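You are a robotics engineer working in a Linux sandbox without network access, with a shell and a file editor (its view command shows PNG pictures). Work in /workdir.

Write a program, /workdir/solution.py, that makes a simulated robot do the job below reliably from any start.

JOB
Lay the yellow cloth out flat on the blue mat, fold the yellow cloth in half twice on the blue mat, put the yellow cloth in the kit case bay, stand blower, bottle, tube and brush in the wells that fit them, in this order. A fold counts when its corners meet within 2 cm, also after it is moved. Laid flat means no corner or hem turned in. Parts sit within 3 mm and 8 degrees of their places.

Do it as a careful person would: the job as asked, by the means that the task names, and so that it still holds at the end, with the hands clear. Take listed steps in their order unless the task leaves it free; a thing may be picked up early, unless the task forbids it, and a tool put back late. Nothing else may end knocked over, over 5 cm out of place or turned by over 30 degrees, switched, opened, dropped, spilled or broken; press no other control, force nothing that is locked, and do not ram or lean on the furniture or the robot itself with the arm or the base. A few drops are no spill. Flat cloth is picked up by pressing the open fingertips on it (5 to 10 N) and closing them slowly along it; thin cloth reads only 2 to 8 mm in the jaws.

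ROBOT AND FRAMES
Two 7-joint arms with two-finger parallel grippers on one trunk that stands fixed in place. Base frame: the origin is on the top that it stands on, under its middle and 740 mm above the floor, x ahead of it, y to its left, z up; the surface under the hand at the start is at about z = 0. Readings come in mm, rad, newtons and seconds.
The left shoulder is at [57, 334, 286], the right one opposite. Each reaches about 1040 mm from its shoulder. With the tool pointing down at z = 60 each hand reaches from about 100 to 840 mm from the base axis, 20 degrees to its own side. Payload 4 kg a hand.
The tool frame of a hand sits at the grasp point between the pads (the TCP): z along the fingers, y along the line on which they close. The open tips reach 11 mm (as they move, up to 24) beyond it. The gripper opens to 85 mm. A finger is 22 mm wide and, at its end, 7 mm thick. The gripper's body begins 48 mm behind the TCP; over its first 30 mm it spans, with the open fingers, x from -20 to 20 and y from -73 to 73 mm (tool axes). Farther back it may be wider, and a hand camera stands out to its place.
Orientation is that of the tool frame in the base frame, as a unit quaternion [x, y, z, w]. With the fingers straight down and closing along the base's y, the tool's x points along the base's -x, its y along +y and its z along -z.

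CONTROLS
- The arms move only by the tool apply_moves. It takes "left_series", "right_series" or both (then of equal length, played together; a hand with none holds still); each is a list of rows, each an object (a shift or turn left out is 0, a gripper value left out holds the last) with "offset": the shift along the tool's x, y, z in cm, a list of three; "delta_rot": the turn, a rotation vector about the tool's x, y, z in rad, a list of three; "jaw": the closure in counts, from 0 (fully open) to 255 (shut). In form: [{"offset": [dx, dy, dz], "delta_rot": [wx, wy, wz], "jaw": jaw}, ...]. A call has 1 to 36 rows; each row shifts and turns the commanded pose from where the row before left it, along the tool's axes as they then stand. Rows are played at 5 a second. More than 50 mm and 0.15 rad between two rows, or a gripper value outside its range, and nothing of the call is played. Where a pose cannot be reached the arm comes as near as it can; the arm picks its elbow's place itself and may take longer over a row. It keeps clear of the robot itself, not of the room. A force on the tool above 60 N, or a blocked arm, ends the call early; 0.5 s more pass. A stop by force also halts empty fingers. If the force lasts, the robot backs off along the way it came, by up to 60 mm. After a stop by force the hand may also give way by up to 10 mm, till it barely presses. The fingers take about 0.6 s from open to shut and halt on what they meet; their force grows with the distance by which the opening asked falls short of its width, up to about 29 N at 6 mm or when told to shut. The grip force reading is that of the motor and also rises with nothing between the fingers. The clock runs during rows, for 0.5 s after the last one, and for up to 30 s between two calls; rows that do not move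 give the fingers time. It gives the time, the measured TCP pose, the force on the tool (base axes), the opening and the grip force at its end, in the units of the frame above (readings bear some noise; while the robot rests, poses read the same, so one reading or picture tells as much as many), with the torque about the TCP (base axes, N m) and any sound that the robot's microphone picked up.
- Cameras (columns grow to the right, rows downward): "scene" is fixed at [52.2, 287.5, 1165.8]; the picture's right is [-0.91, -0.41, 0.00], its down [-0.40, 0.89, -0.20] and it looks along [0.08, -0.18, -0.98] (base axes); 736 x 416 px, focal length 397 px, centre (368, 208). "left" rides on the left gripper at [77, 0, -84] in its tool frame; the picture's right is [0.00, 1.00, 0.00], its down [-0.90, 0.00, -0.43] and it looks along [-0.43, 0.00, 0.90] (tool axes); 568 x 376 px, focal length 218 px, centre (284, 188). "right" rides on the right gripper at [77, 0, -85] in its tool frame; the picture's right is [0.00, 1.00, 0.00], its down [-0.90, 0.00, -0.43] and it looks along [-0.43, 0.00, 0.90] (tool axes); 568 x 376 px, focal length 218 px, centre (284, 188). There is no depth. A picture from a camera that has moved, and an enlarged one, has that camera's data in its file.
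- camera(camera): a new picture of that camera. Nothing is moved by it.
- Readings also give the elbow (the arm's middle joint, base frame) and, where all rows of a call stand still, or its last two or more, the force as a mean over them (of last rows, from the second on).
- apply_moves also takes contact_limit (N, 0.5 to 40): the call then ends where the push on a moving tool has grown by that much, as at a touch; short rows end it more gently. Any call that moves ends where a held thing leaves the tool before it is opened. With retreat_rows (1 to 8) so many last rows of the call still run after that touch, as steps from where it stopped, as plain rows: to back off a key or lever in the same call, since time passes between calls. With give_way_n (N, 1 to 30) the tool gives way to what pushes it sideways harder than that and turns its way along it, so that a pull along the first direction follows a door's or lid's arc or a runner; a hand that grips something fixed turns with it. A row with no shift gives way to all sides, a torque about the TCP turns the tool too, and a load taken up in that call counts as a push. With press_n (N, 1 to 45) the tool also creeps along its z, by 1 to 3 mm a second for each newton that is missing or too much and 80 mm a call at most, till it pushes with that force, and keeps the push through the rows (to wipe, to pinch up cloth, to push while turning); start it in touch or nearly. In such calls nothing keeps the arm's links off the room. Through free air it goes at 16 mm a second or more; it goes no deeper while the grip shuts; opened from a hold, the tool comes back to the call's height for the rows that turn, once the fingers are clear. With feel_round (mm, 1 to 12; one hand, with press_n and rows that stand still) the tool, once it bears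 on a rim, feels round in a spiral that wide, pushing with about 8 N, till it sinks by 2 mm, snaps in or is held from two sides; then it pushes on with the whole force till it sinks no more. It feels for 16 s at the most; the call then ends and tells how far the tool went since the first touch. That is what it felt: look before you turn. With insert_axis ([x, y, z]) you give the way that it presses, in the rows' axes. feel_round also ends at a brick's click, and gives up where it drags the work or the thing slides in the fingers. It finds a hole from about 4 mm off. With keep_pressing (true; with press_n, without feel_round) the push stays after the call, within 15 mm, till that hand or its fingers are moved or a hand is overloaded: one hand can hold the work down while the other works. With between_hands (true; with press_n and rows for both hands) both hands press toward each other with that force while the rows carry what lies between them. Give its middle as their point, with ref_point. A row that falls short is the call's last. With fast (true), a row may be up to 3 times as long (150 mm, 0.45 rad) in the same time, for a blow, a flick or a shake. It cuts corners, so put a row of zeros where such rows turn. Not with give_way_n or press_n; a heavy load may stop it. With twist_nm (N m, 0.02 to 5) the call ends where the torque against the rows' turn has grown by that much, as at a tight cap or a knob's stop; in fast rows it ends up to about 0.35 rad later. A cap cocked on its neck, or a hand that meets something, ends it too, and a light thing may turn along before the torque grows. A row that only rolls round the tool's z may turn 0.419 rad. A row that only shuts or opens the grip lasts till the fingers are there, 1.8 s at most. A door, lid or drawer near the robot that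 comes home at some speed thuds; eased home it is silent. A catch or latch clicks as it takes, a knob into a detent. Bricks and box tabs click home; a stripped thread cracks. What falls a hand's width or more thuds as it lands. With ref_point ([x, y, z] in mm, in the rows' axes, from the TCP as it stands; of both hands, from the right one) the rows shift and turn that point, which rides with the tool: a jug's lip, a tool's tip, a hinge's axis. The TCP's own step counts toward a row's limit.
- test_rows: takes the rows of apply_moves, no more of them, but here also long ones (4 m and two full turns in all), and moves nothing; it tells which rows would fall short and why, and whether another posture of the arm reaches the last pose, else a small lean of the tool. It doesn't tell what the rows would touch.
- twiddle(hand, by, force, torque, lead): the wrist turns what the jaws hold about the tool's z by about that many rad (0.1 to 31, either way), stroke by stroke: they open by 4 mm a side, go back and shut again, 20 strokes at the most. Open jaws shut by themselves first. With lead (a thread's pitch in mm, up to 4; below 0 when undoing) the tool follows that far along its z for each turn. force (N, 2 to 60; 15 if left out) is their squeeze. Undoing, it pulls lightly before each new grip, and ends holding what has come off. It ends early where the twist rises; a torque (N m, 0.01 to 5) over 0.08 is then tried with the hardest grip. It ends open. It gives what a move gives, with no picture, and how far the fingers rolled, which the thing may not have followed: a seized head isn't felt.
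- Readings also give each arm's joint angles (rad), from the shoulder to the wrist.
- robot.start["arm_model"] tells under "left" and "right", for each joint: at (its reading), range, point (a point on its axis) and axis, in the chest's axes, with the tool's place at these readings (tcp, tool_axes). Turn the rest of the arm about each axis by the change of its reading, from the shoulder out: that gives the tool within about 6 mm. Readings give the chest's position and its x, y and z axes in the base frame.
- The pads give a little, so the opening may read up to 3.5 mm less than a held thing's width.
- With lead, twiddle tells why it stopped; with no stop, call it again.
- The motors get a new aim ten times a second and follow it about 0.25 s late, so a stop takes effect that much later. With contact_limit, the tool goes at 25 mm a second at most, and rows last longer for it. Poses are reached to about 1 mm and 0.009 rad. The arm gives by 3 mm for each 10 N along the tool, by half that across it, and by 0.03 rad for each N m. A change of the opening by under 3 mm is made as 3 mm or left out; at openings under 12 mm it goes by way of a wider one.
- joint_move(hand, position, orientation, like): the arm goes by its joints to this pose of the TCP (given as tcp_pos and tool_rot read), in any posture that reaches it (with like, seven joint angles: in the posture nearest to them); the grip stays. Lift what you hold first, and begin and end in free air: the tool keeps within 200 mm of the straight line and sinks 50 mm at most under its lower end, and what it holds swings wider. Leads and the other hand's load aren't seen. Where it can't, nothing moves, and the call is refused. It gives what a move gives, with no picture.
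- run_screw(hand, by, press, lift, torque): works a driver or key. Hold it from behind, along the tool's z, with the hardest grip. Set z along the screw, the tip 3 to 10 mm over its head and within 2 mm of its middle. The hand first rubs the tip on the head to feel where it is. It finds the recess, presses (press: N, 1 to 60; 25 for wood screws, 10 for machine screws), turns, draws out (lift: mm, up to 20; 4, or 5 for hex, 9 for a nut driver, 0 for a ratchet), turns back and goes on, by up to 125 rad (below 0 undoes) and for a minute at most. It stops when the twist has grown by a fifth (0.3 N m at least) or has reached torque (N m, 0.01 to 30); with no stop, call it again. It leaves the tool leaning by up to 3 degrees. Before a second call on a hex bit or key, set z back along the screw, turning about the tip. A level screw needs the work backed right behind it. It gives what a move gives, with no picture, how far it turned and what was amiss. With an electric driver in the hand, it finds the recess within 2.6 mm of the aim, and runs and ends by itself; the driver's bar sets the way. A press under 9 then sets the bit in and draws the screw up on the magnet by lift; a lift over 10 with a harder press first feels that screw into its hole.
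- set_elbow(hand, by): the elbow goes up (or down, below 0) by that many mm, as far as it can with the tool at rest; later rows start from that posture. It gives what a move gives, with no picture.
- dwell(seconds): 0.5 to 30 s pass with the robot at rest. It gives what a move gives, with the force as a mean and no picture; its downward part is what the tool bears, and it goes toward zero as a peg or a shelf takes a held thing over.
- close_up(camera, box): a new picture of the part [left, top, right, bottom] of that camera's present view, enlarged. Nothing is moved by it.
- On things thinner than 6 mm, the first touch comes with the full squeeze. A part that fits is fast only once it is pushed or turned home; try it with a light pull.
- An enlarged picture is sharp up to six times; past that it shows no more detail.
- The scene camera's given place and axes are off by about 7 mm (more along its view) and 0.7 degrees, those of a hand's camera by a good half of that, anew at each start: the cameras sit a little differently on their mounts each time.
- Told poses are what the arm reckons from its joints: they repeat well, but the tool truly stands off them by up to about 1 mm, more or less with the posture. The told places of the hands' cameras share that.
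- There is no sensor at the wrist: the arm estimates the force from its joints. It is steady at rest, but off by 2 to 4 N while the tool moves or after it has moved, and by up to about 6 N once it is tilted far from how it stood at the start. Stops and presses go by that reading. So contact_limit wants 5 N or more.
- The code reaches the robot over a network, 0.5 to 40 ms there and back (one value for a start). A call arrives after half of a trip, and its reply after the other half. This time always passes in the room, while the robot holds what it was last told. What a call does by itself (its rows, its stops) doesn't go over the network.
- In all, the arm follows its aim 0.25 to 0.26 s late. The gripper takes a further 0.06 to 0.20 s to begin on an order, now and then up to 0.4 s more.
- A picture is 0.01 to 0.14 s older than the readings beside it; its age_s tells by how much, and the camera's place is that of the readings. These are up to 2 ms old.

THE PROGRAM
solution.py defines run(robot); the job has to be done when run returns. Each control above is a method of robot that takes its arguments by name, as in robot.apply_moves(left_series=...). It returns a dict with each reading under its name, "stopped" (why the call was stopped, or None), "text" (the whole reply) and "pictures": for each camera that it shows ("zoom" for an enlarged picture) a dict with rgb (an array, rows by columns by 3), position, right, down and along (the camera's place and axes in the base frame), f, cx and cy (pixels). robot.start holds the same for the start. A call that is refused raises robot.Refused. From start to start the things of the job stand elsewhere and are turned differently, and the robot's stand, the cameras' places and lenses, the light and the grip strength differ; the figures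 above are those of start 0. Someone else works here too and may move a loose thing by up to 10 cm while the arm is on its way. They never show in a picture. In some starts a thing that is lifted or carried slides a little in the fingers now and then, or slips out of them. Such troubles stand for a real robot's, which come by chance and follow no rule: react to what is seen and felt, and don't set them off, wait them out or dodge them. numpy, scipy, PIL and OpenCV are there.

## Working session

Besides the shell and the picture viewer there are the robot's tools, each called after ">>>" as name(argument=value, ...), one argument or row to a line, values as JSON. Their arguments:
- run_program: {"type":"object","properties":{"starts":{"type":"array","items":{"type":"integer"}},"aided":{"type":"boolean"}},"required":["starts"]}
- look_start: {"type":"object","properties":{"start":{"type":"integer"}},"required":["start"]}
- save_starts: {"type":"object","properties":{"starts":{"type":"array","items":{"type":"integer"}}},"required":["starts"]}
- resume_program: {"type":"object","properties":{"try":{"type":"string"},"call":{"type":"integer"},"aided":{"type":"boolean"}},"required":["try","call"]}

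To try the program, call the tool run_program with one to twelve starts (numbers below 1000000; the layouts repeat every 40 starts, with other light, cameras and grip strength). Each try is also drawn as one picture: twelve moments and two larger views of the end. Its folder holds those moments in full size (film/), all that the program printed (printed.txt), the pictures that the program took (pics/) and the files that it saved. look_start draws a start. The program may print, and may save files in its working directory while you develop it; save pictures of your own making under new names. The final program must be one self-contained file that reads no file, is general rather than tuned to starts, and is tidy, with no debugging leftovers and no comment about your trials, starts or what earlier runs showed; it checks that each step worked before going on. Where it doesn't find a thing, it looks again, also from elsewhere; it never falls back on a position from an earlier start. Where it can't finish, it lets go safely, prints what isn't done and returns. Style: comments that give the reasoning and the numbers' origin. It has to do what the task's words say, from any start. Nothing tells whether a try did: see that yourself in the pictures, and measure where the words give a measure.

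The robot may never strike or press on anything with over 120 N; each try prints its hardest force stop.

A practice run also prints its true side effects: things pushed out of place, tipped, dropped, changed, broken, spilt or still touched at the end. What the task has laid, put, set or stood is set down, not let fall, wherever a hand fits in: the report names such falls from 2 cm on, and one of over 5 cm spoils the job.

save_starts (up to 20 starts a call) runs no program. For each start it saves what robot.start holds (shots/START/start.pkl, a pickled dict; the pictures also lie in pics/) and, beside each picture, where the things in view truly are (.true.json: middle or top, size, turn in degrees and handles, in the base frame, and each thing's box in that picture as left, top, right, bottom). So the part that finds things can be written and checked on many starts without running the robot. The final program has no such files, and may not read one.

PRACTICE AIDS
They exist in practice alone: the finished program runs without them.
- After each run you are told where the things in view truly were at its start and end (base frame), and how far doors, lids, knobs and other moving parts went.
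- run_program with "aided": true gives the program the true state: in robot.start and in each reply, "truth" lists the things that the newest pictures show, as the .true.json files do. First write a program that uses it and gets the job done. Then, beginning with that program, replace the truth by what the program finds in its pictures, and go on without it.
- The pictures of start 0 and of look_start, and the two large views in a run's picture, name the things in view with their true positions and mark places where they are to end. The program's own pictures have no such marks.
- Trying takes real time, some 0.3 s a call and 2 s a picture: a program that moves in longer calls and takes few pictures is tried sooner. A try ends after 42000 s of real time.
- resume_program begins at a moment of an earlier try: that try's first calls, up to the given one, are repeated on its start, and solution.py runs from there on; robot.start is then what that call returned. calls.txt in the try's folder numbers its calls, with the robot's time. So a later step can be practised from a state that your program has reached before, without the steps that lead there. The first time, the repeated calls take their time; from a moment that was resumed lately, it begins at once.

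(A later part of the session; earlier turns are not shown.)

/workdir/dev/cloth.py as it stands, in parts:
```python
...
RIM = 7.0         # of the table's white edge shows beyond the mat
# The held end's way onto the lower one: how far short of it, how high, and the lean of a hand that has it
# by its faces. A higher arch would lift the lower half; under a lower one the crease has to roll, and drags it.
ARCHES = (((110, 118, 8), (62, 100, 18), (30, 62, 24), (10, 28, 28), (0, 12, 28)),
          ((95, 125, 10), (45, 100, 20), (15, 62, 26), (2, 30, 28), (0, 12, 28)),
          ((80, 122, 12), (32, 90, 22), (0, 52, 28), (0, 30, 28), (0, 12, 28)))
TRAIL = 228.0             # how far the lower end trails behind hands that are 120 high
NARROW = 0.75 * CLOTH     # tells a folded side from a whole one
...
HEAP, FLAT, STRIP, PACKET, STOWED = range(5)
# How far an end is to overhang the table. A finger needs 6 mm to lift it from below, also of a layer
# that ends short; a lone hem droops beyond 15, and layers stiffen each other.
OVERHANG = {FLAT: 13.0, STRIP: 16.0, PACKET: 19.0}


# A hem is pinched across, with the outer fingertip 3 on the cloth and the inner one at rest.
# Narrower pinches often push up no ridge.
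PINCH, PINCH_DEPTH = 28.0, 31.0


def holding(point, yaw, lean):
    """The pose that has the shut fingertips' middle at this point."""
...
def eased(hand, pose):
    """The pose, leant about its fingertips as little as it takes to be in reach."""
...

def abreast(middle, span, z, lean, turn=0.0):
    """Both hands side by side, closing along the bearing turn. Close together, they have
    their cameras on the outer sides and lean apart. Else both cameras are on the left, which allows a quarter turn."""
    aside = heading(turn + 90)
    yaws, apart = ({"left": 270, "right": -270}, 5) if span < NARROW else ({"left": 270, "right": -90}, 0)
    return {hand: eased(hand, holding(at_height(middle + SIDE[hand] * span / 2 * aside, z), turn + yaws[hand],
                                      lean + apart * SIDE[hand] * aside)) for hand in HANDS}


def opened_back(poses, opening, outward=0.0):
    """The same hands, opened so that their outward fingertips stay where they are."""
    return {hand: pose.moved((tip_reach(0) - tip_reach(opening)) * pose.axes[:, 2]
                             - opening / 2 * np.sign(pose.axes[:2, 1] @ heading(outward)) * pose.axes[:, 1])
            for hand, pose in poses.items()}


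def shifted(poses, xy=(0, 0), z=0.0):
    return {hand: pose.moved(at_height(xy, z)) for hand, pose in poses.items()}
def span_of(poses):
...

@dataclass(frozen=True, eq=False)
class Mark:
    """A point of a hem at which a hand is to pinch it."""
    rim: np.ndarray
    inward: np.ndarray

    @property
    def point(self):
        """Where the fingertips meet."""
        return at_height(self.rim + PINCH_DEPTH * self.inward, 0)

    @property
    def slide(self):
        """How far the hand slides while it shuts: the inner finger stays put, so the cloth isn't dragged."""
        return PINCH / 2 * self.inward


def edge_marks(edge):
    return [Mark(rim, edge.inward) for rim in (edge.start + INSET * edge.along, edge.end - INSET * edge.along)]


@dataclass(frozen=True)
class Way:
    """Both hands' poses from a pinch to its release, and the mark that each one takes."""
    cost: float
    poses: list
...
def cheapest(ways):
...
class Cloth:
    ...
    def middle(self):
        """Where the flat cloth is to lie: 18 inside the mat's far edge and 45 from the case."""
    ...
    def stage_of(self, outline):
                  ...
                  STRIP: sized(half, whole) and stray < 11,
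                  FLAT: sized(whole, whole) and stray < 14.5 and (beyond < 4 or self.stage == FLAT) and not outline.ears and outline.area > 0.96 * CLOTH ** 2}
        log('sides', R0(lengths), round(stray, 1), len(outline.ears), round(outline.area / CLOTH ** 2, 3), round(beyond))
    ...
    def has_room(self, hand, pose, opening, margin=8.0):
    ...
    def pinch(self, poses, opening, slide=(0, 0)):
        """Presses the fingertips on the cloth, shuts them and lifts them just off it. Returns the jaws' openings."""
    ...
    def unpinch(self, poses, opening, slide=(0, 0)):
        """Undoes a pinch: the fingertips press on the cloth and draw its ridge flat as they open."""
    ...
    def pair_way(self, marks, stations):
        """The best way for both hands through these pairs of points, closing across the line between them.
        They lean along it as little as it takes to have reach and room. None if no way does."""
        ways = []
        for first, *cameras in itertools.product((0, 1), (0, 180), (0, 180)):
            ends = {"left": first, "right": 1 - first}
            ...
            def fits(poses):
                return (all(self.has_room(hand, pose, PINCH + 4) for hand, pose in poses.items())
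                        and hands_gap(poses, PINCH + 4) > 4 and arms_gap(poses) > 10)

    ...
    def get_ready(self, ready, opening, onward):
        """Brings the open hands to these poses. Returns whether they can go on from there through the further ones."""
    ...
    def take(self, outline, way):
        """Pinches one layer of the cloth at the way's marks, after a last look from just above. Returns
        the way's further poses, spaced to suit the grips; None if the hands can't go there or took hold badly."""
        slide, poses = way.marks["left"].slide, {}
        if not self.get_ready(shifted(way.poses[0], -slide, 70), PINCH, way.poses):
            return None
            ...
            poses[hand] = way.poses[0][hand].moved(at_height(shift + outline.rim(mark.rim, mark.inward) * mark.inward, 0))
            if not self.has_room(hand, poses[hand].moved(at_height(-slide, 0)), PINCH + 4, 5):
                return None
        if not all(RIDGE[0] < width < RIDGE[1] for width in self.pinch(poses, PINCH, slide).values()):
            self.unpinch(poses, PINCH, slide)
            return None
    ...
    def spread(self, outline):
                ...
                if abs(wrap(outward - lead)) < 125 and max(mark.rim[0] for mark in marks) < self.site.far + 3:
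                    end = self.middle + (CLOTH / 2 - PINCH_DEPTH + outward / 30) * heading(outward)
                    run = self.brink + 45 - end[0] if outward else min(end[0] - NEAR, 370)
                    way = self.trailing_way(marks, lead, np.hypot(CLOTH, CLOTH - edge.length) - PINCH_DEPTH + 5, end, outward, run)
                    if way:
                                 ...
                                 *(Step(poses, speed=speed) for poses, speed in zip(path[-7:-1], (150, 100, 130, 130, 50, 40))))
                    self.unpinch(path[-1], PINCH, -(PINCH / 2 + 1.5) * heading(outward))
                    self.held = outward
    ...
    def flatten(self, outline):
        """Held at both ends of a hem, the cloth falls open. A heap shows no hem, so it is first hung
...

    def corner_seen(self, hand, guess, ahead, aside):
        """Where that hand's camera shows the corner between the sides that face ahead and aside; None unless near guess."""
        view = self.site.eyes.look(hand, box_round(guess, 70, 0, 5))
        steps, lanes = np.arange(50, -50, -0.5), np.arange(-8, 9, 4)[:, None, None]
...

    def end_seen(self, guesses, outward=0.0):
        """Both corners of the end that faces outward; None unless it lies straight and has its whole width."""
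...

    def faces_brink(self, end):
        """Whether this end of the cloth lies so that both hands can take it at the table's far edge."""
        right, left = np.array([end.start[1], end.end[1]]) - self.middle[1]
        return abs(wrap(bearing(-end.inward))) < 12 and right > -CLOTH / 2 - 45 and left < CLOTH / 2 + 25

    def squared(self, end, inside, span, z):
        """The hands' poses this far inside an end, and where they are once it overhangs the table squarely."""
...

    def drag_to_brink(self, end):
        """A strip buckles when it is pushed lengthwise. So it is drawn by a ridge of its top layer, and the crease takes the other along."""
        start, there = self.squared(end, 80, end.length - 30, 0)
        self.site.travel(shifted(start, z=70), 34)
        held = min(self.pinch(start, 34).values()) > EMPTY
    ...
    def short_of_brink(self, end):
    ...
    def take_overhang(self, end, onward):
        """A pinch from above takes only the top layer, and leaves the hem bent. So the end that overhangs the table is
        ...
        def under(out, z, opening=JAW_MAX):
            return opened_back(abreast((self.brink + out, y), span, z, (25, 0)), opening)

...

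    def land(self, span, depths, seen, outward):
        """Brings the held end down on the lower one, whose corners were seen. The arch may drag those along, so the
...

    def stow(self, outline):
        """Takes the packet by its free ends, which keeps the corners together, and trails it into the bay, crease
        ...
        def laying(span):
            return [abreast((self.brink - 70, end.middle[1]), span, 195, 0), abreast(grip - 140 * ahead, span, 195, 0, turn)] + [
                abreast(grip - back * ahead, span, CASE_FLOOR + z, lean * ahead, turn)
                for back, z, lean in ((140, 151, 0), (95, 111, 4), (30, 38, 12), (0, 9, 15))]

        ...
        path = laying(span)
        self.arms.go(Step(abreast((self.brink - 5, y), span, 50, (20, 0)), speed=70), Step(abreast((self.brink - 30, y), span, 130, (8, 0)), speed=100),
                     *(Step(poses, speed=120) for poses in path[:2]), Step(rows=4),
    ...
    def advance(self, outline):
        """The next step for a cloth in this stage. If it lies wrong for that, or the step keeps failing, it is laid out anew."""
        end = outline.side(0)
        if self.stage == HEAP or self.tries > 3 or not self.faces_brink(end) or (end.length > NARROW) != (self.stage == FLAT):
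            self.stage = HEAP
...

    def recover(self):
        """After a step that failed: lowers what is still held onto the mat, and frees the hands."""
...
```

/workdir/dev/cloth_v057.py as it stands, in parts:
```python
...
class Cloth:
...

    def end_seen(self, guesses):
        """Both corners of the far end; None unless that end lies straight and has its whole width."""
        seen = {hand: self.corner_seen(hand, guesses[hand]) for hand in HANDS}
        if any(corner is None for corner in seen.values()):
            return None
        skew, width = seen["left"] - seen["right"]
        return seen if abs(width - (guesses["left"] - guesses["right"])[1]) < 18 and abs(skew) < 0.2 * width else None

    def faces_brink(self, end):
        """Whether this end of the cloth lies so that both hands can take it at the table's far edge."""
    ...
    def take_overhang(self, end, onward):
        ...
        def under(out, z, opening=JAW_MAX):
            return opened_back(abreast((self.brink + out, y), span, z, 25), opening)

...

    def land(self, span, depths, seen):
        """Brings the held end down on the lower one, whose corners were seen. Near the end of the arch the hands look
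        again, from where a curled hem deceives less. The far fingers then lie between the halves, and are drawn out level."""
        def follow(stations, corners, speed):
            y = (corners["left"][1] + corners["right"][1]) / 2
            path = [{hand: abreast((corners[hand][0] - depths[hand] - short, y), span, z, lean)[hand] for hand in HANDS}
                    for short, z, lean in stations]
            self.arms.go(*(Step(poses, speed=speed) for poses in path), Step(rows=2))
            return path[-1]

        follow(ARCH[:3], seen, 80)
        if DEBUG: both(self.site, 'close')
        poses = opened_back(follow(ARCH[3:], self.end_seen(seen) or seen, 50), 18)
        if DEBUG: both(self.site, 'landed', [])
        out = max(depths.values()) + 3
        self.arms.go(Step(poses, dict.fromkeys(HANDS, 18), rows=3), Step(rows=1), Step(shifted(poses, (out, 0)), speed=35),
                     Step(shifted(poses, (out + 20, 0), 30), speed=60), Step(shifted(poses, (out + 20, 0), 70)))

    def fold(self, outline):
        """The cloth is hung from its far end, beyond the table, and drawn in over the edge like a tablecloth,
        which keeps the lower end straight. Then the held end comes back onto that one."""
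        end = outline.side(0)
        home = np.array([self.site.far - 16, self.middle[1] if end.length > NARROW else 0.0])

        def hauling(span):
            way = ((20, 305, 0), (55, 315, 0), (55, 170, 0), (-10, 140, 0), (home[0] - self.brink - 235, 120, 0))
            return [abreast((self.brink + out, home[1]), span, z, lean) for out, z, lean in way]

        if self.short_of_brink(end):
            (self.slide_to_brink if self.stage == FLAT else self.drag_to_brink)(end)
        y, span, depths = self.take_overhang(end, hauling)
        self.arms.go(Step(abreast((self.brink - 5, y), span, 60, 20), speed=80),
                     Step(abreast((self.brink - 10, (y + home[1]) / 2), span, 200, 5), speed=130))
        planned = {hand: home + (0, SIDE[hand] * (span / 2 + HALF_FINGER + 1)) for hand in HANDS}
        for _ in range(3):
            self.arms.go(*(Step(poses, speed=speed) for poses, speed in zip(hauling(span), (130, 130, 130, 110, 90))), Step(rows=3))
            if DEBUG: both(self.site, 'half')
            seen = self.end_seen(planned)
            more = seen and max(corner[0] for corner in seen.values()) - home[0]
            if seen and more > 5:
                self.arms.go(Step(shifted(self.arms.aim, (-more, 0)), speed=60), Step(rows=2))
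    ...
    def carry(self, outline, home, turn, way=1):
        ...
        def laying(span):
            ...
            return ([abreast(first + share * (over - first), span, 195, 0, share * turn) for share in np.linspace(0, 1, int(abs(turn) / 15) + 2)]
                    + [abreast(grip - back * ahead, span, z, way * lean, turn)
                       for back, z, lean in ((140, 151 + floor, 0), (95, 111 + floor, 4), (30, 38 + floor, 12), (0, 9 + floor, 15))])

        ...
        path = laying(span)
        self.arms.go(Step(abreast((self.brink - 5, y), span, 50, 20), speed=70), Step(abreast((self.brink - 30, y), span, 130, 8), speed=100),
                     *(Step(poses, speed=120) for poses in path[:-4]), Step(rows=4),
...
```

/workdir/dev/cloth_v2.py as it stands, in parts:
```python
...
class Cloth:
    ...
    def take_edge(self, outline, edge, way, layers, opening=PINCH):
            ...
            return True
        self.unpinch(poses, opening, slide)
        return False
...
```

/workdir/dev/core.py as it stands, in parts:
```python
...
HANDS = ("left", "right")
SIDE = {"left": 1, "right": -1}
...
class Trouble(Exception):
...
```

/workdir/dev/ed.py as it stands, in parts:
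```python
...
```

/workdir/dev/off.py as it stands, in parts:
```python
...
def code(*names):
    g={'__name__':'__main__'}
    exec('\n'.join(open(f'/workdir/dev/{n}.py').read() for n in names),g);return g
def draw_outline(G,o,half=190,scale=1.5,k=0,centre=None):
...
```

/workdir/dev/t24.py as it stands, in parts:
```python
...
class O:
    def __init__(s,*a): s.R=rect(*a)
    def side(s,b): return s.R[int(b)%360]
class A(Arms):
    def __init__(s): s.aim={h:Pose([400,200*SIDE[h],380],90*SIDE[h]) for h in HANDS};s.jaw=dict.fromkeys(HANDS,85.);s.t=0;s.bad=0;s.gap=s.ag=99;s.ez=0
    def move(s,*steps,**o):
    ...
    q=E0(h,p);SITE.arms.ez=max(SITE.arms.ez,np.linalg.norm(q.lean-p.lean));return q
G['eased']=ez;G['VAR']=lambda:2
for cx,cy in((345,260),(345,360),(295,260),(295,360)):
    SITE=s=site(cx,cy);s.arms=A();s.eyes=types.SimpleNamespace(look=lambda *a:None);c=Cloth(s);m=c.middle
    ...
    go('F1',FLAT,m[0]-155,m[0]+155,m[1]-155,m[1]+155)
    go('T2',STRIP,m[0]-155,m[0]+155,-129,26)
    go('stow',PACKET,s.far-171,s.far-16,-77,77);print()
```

```bash
cd /workdir; cp dev/cloth.py dev/cloth_v058.py
cat > /tmp/e.py <<'E'
import sys;sys.path.insert(0,'/workdir/dev')
from ed import edit
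edit('cloth',
(("# The held end's way onto","TRAIL ="),'''# The held end's way onto the lower one: how far short of it, how high, and the lean of a hand that has it
# by its faces. A higher arch would lift the lower half; under a lower one the crease has to roll, and drags it.
ARCH = ((110, 118, 8), (62, 100, 18), (30, 62, 24), (10, 28, 28), (0, 12, 28))
LOOP = 7.0                # of the lower half goes into the crease's loop when it is trailed down
'''),
(("# How far an end is to overhang","\n\n# A hem is pinched"),'''# How far an end is to overhang the table. A finger needs 6 mm to lift it from below, also of a layer
# that ends short; a lone hem droops beyond 15, and layers stiffen each other.
OVERHANG = {STRIP: 16.0, PACKET: 19.0}
'''),
(("def abreast(","def shifted("),'''def abreast(middle, span, z, lean, turn=0.0):
    """Both hands side by side, closing along the bearing turn and leaning that way.
    So close together, they have their cameras on the outer sides and lean apart."""
    ahead, aside = heading(turn), heading(turn + 90)
    return {hand: eased(hand, holding(at_height(middle + SIDE[hand] * span / 2 * aside, z), turn + 270 * SIDE[hand],
                                      lean * ahead + 5 * SIDE[hand] * aside)) for hand in HANDS}


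def opened_back(poses, opening):
    """The same hands, opened so that their far fingertips stay where they are."""
    return {hand: pose.moved((tip_reach(0) - tip_reach(opening)) * pose.axes[:, 2]
                             - opening / 2 * np.sign(pose.axes[0, 1]) * pose.axes[:, 1])
            for hand, pose in poses.items()}


'''),
(("@dataclass(frozen=True, eq=False)\nclass Mark","def edge_marks"),'''@dataclass(frozen=True, eq=False)
class Mark:
    """A point of a hem at which a hand is to pinch it. The fingers shut across the hem,
    the outer one from 3 on the cloth; narrower pinches often push up no ridge."""
    rim: np.ndarray
    inward: np.ndarray
    opening, depth = 28.0, 31.0

    @property
    def point(self):
        """Where the fingertips meet."""
        return at_height(self.rim + self.depth * self.inward, 0)

    @property
    def slide(self):
        """How far the hand slides while it shuts: the inner finger stays put, so the cloth isn't dragged."""
        return self.opening / 2 * self.inward


class CreaseMark(Mark):
    """Here the fingers shut along the hem, wholly on the cloth, and push up the start of a crease."""
    opening, depth, slide = 36.0, HALF_FINGER + 5, np.zeros(2)


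'''),
('''# A hem is pinched across, with the outer fingertip 3 on the cloth and the inner one at rest.
# Narrower pinches often push up no ridge.
PINCH, PINCH_DEPTH = 28.0, 31.0


''',''),
('''        ways = []
        for first, *cameras''','''        ways, opening = [], marks[0].opening + 4
        for first, *cameras'''),
('''(all(self.has_room(hand, pose, PINCH + 4) for hand, pose in poses.items())
                        and hands_gap(poses, PINCH + 4) > 4''','''(all(self.has_room(hand, pose, opening) for hand, pose in poses.items())
                        and hands_gap(poses, opening) > 4'''),
('''        slide, poses = way.marks["left"].slide, {}
        if not self.get_ready(shifted(way.poses[0], -slide, 70), PINCH, way.poses):''','''        opening, slide, poses = way.marks["left"].opening, way.marks["left"].slide, {}
        if not self.get_ready(shifted(way.poses[0], -slide, 70), opening, way.poses):'''),
("at_height(-slide, 0)), PINCH + 4, 5)","at_height(-slide, 0)), opening + 4, 5)"),
("self.pinch(poses, PINCH, slide)","self.pinch(poses, opening, slide)"),
("self.unpinch(poses, PINCH, slide)","self.unpinch(poses, opening, slide)"),
("PINCH_DEPTH + outward / 30","Mark.depth + outward / 30"),
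("- PINCH_DEPTH + 5","- Mark.depth + 5"),
("self.unpinch(path[-1], PINCH, -(PINCH / 2 + 1.5) * heading(outward))","self.unpinch(path[-1], Mark.opening, -(Mark.opening / 2 + 1.5) * heading(outward))"),
("(beyond < 4 or self.stage == FLAT)","beyond < 4"),
(("    def corner_seen(","        view = self.site"),'''    def sway(self, poses):
        """Swings the hanging cloth to and fro in its own plane, less each time. It keeps any slant that its weave
        was given, like a lattice with stiff joints; swung so, all its layers come to hang alike."""
        along, V = unit(span_of(poses)), VAR()
        if DEBUG: self.arms.go(Step(poses), Step(rows=4)); both(self.site, 'pre%d' % V, [])
        if V == 0:
            half = np.linalg.norm(span_of(poses)) / 2
            self.arms.go(*(Step({hand: eased(hand, pose.moved(SIDE[hand] * half * ((heading(angle)[0] - 1) * along + heading(angle)[1] * UP)
                                                          + half * abs(heading(angle)[1]) * UP)) for hand, pose in poses.items()}, rows=3)
                           for angle in (28, -22, 16, -11, 7, -3, 0)), Step(rows=4))
        elif V == 1:
            self.arms.go(*(Step(shifted(poses, by * along)) for by in (47, -47, 42, -35, 28, -20, 13, -6, 0)), Step(rows=5))
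        else:
            self.arms.go(*(step for by in (47, -47, 42, -35, 28, -20, 13, -6, 0) for step in (Step(shifted(poses, by * along), speed=700), Step(rows=1))), Step(rows=5), fast=True)
        if DEBUG: both(self.site, 'post', [])

    def crease_way(self, outline, across):
        """The way to lift the cloth by the middles of the side that faces across and of the opposite one, and to trail it
        down toward the case, which is then not in the way. The strip is to lie midway between the shoulders, along x,
        with its far end overhanging the table."""
        sides, hang = [outline.side(across), outline.side(across + 180)], CLOTH / 2 + 8
        line = sides[0].middle - sides[1].middle
        end, ways = np.array([self.brink + OVERHANG[STRIP] - np.linalg.norm(line) / 2, CLOTH / 4 - 14]), []
        for lead in bearing(line) + np.array([90, -90]):
            marks, swing = [CreaseMark(side.middle - LOOP / 2 * heading(lead), side.inward) for side in sides], wrap(90 - lead)
            points = np.array([mark.point for mark in marks])
            start = points.mean(axis=0)
            up, top = np.array([end[0], start[1], hang + CASE_TOP]), at_height(end - (0, 240), hang + CASE_TOP)
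            stations = [points, points + 0.6 * hang * UP]
            stations += [up + share * (top - up) + turned(points - start, share * swing) for share in np.linspace(0, 1, int(abs(swing) / 25) + 3)]
            stations += [at_height(end - (0, back), z) + turned(points - start, swing)
                         for back, z in ((240, hang), (240 - 0.3 * hang, 0.76 * hang), (30, 25), (8, 8), (0, 1.6))]
            if abs(swing) < 125:
                ways.append(self.pair_way(marks, stations))
        return cheapest(ways)

    def fold_once(self, outline):
        """Lifted along its middle, the cloth hangs with its halves face to face, and is trailed down so.
        Its corners aren't touched, so they stay flat. Returns whether the hands could take it."""
        for way in sorted(filter(None, (self.crease_way(outline, across) for across in (0, 90))), key=lambda way: way.cost):
            path = self.take(outline, way)
            if path:
                self.arms.go(*(Step(poses, speed=120) for poses in path[:2]))
                self.sway(path[1])
                self.arms.go(*(Step(poses, speed=150) for poses in path[2:-5]), Step(rows=4),
                             *(Step(poses, speed=speed) for poses, speed in zip(path[-5:], (100, 110, 140, 70, 40))))
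                if DEBUG: both(self.site, 'laid', [])
                # The ridge stands up between the fingers, so the rear ones push it over.
                self.arms.go(Step(shifted(path[-1], (0, 9)), dict.fromkeys(HANDS, 18), rows=3), Step(rows=1),
                             Step(shifted(path[-1], (0, 28), 7), speed=40), Step(shifted(path[-1], (0, 30), 80)))
                return True
        return False

    def corner_seen(self, hand, guess):
        """Where that hand's camera shows the far corner on its side; None unless near guess."""
        ahead, aside = heading(0), SIDE[hand] * heading(90)
'''),
(("    def end_seen(","    def faces_brink"),'''    def end_seen(self, guesses):
        """Both corners of the far end; None unless it lies straight and has its whole width."""
        seen = {hand: self.corner_seen(hand, guesses[hand]) for hand in HANDS}
        if any(corner is None for corner in seen.values()):
            return None
        line = seen["left"] - seen["right"]
        return seen if abs((line - guesses["left"] + guesses["right"])[1]) < 18 and abs(line[0]) < 27 else None

'''),
(("    def faces_brink","    def drag_to_brink"),'''    def faces_brink(self, end):
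        """Whether this end of the folded cloth lies so that both hands can take it at the table's far edge."""
        return abs(wrap(bearing(-end.inward))) < 12 and end.length < NARROW and abs(end.middle[1]) < 90

'''),
("        start, there = self.squared(end, 80, end.length - 30, 0)\n",'''        start = abreast(end.middle + 80 * end.inward, end.length - 30, 0, 0, wrap(bearing(-end.inward)))
        there = abreast((self.brink + self.overhang - 80, end.middle[1]), end.length - 30, 0, 0)
'''),
("span, z, (25, 0)), opening)","span, z, 25), opening)"),
(("    def land(","    def stow("),'''    def land(self, span, depths, seen):
        """Brings the held end down on the lower one, whose corners were seen. The arch may drag those along, so the
        hands look again before they come down. The far fingers then lie between the halves, and are drawn out level."""
        def follow(stations, speed):
            y = (seen["left"][1] + seen["right"][1]) / 2
            path = [{hand: abreast((seen[hand][0] - depths[hand] - short, y), span, z, lean)[hand] for hand in HANDS}
                    for short, z, lean in stations]
            self.arms.go(*(Step(poses, speed=speed) for poses in path), Step(rows=2))
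            return path[-1]

        log('depths', R0(list(depths.values())))
        follow(ARCH[:3], 80)
        for _ in range(3):
            if DEBUG: both(self.site, 'close', [])
            before, seen = seen, self.end_seen(seen) or seen
            if max(seen[hand][0] - before[hand][0] for hand in HANDS) < 3:
                break
            follow(ARCH[2:3], 40)
        poses = opened_back(follow(ARCH[3:], 50), 18)
        if DEBUG: both(self.site, 'landed', [])
        out = max(depths.values()) + 3
        self.arms.go(Step(poses, dict.fromkeys(HANDS, 18), rows=3), Step(rows=1), Step(shifted(poses, (out, 0)), speed=35),
                     Step(shifted(poses, (out + 20, 0), 30), speed=60), Step(shifted(poses, (out + 20, 0), 70)))
        if DEBUG: both(self.site, 'released')

    def fold_again(self, outline):
        """Hangs the strip from its far end, trails half of it down, and brings the held end back onto the lower one.
        The strip is drawn in over the table's edge like a tablecloth, which keeps its lower end straight."""
        end, home = outline.side(0), self.site.far - 16

        def trailing(span):
            return [abreast((home - gone, 0), span, z, 0) for gone, z in ((-78, CLOTH + 3), (-78, 170), (-13, 140), (TRAIL, 120))]

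        if self.short_of_brink(end):
            self.drag_to_brink(end)
        y, span, depths = self.take_overhang(end, trailing)
        self.arms.go(Step(abreast((self.brink - 5, y), span, 60, 20), speed=80), Step(abreast((self.brink - 10, y), span, 200, 5), speed=130),
                     Step(abreast((self.brink - 10, y), span, CLOTH + 3, 0), speed=130))
        planned = {hand: np.array([home, SIDE[hand] * (span / 2 + HALF_FINGER + 1)]) for hand in HANDS}
        first, *others = trailing(span)
        for _ in range(3):
            self.arms.go(Step(first, speed=130))
            self.sway(first)
            self.arms.go(*(Step(poses, speed=100) for poses in others), Step(rows=3))
            if DEBUG: both(self.site, 'half')
            seen = self.end_seen(planned)
            more = seen and max(corner[0] - home for corner in seen.values())
            if seen and more > 8:
                self.arms.go(Step(shifted(self.arms.aim, (-more, 0)), speed=60), Step(rows=2))
                seen = self.end_seen(planned)
            if seen and min(corner[0] - home for corner in seen.values()) > -28:  # else the hem is tucked in
                return self.land(span, depths, seen)
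        raise Trouble("the lower half didn't come to lie straight")

'''),
("lean * ahead, turn)\n                for back","lean, turn)\n                for back"),
("span, 50, (20, 0))","span, 50, 20)"),("span, 130, (8, 0))","span, 130, 8)"),
(("        end = outline.side(0)\n        if self.stage == HEAP or","    def recover"),'''        if self.stage == FLAT and self.tries <= 3 and self.fold_once(outline):
            return
        if self.stage in (STRIP, PACKET) and self.tries <= 3 and self.faces_brink(outline.side(0)):
            (self.fold_again if self.stage == STRIP else self.stow)(outline)
        else:
            self.stage = HEAP
            self.flatten(outline)

'''),
)
E
python3 /tmp/e.py; grep -n "PINCH" dev/*.py | grep -E "^dev/(cloth|parts|hang|survey)\.py"; sed -n 1,30p dev/cloth.py; cat dev/off.py | head -20
```

```text
# ---------------------------------------------------------------- handling the cloth

PRESS = 0.8       # the arm gives 3 mm for 10 N: this and the cloth's 1.7 mm press with about 8 N
INSET = 9.0       # of a pinch from the corner: the finger covers it, or it would fold round the finger
SLACK = 3.0       # left between two grips, since taut cloth would be pulled out of one
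RIDGE = 1.4, 2.75  # one layer's ridge reads 1.5 to 2.4 in the jaws; less slips out, and more is two layers
EMPTY = 0.25      # shut jaws read 0.0, and 0.7 more for each layer between them
NEAR = 125.0      # the least x for hanging cloth, which then clears the mast's foot
HANG = np.array([350.0, 40.0, 470.0])  # the cloth's diagonal (424) then hangs clear of the case
HANG_YAWS = 135.0 + np.arange(-150, 151, 30)
WATCH = tilted([350, -220, 215], -90, 75)
ASIDE = {"left": tilted([430, 400, 330], 90, 30), "right": tilted([430, -330, 250], -90, 45)}
RIM = 7.0         # of the table's white edge shows beyond the mat
# The held end's way onto the lower one: how far short of it, how high, and the lean of a hand that has it
# by its faces. A higher arch would lift the lower half; under a lower one the crease has to roll, and drags it.
ARCH = ((110, 118, 8), (62, 100, 18), (30, 62, 24), (10, 28, 28), (0, 12, 28))
LOOP = 7.0                # of the lower half goes into the crease's loop when it is trailed down
TRAIL = 228.0             # how far the lower end trails behind hands that are 120 high
NARROW = 0.75 * CLOTH     # tells a folded side from a whole one
OPEN = 0.87 * CLOTH ** 2  # with this area no more than corners and hems are turned in
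LEANS = sorted(itertools.product((0, 5, -5, 10, -10, 15, -15, 20, -20, 28, 35), repeat=2), key=np.linalg.norm)
HEAP, FLAT, STRIP, PACKET, STOWED = range(5)
# How far an end is to overhang the table. A finger needs 6 mm to lift it from below, also of a layer
# that ends short; a lone hem droops beyond 15, and layers stiffen each other.
OVERHANG = {STRIP: 16.0, PACKET: 19.0}


def holding(point, yaw, lean):
    """The pose that has the shut fingertips' middle at this point."""
    pose = Pose(point, yaw, lean)
import json,cv2,numpy as np,glob
def load(f):
    f=f[:-4] if f.endswith('.png') else f
    p={k:(np.array(v,float) if isinstance(v,list) else v) for k,v in json.load(open(f+'.json')).items()}
    p['rgb']=cv2.imread(f+'.png')[...,::-1].copy();return p
def truth(s): return {t['name']:t for t in json.load(open(f'/workdir/shots/{s}/pics/000_scene.true.json'))['things']}
def proj(p,P):
    d=np.asarray(P,float)-p['position'];z=d@p['along']
    return np.stack([p['cx']+p['f']*(d@p['right'])/z,p['cy']+p['f']*(d@p['down'])/z],-1)
def samp(p,P):
    m=proj(p,P).astype(np.float32)-.5
    return cv2.remap(p['rgb'],m[...,0],m[...,1],cv2.INTER_CUBIC)
def save(name,im): cv2.imwrite('/workdir/pics/'+name+'.png',np.ascontiguousarray(im[...,::-1]))
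def tile(ims,cols):
    h=max(i.shape[0] for i in ims);w=max(i.shape[1] for i in ims)
    ims=[np.pad(i,((0,h-i.shape[0]),(0,w-i.shape[1]),(0,0))) for i in ims]
    while len(ims)%cols: ims.append(np.zeros_like(ims[0]))
    return np.vstack([np.hstack(ims[i:i+cols]) for i in range(0,len(ims),cols)])
def code(*names):
    g={'__name__':'__main__'}
```

```bash
cd /workdir/dev; python3 - <<'E'
s=open('t24.py').read()
s=s.replace("    def side(s,b): return s.R[int(b)%360]","    def side(s,b): return s.R[int(b)%360]\n    def shift_in(s,*a): return np.zeros(2)\n    def rim(s,*a): return 0.")
s=s.replace("G['VAR']=lambda:2\nfor cx,cy in((345,260),(345,360),(295,260),(295,360)):","import sys;G['VAR']=lambda:int(sys.argv[1])\nfor cx,cy in((345,260),(345,360),(295,260),(295,360)):")
s=s.replace("-129,26)","-77,77)").replace("go('T2',STRIP,m[0]-155,m[0]+155","go('T2',STRIP,c.brink-294,c.brink+16")
open('t24.py','w').write(s)
E
for v in 0 1; do python3 t24.py $v; done
```

```text
  F1 24 bad 0 gap 22 22 [274. -58. 284.] ez 8 |  T2 38 bad 0 gap 23 45 [593. -65. 345.] ez 4 |  stow 35 bad 0 gap 13 47 [541. -67.  73.] ez 0 |
  F1 24 bad 0 gap 23 -5 [274.  42. 284.] ez 8 |  T2 38 bad 0 gap 23 45 [593. -65. 345.] ez 4 |   BAD ['right'] [445. 290.  42.] -270 [ 10. -11.] [  52.   74.    0.   28.  -16.   76. -138.]
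  stow 36 bad 1 gap 13 32 [280. 293. 219.] ez 8 |
  F1 24 bad 0 gap 22 -2 [472. -58. 250.] ez 0 |  T2 38 bad 0 gap 19 37 [543. -60. 353.] ez 0 |  stow 35 bad 0 gap 13 47 [491. -67.  73.] ez 0 |
  F1 24 bad 0 gap 46 11 [ 486. -176.  215.] ez 0 |  T2 38 bad 0 gap 19 37 [543. -60. 353.] ez 0 |  stow 36 bad 0 gap 13 25 [230. 293. 219.] ez 4 |
  F1 22 bad 0 gap 22 25 [308. -58. 215.] ez 8 |  T2 36 bad 0 gap 29 46 [495. -66.  49.] ez 0 |  stow 35 bad 0 gap 13 47 [541. -67.  73.] ez 0 |
  F1 23 bad 0 gap 23 2 [308.  42. 215.] ez 8 |  T2 36 bad 0 gap 29 46 [495. -66.  49.] ez 0 |   BAD ['right'] [445. 290.  42.] -270 [ 10. -11.] [  52.   74.    0.   28.  -16.   76. -138.]
  stow 36 bad 1 gap 13 32 [280. 293. 219.] ez 8 |
  F1 22 bad 0 gap 22 11 [ 486. -176.  215.] ez 0 |  T2 36 bad 0 gap 29 46 [445. -66.  49.] ez 0 |  stow 35 bad 0 gap 13 47 [491. -67.  73.] ez 0 |
  F1 23 bad 0 gap 46 11 [ 486. -176.  215.] ez 0 |  T2 36 bad 0 gap 29 46 [445. -66.  49.] ez 0 |  stow 36 bad 0 gap 13 25 [230. 293. 219.] ez 4 |
```

```bash
cd /workdir; python3 - <<'E'
import sys;sys.path.insert(0,'/workdir/dev')
from ed import edit
edit('cloth',("np.array([end[0], start[1], hang + CASE_TOP])","np.array([end[0], min(start[1], -30), hang + CASE_TOP])"))
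edit('fold',("390 if c.stage==0 else 600","300 if c.stage==0 else 520"))
E
cd dev; python3 t24.py 0 | cut -c1-70; cd ..; ./mk core vision survey outline hang cloth parts spy lib3 fold; python3 -m pyflakes solution.py 2>/dev/null | head
```

```text
  F1 24 bad 0 gap 22 22 [274. -58. 284.] ez 8 |  T2 38 bad 0 gap 23 45
  F1 24 bad 0 gap 23 14 [274. -30. 284.] ez 8 |  T2 38 bad 0 gap 23 45
  stow 36 bad 1 gap 13 32 [280. 293. 219.] ez 8 |
  F1 24 bad 0 gap 22 -2 [472. -58. 250.] ez 0 |  T2 38 bad 0 gap 19 37
  F1 24 bad 0 gap 46 6 [472. -30. 250.] ez 0 |  T2 38 bad 0 gap 19 37 
```

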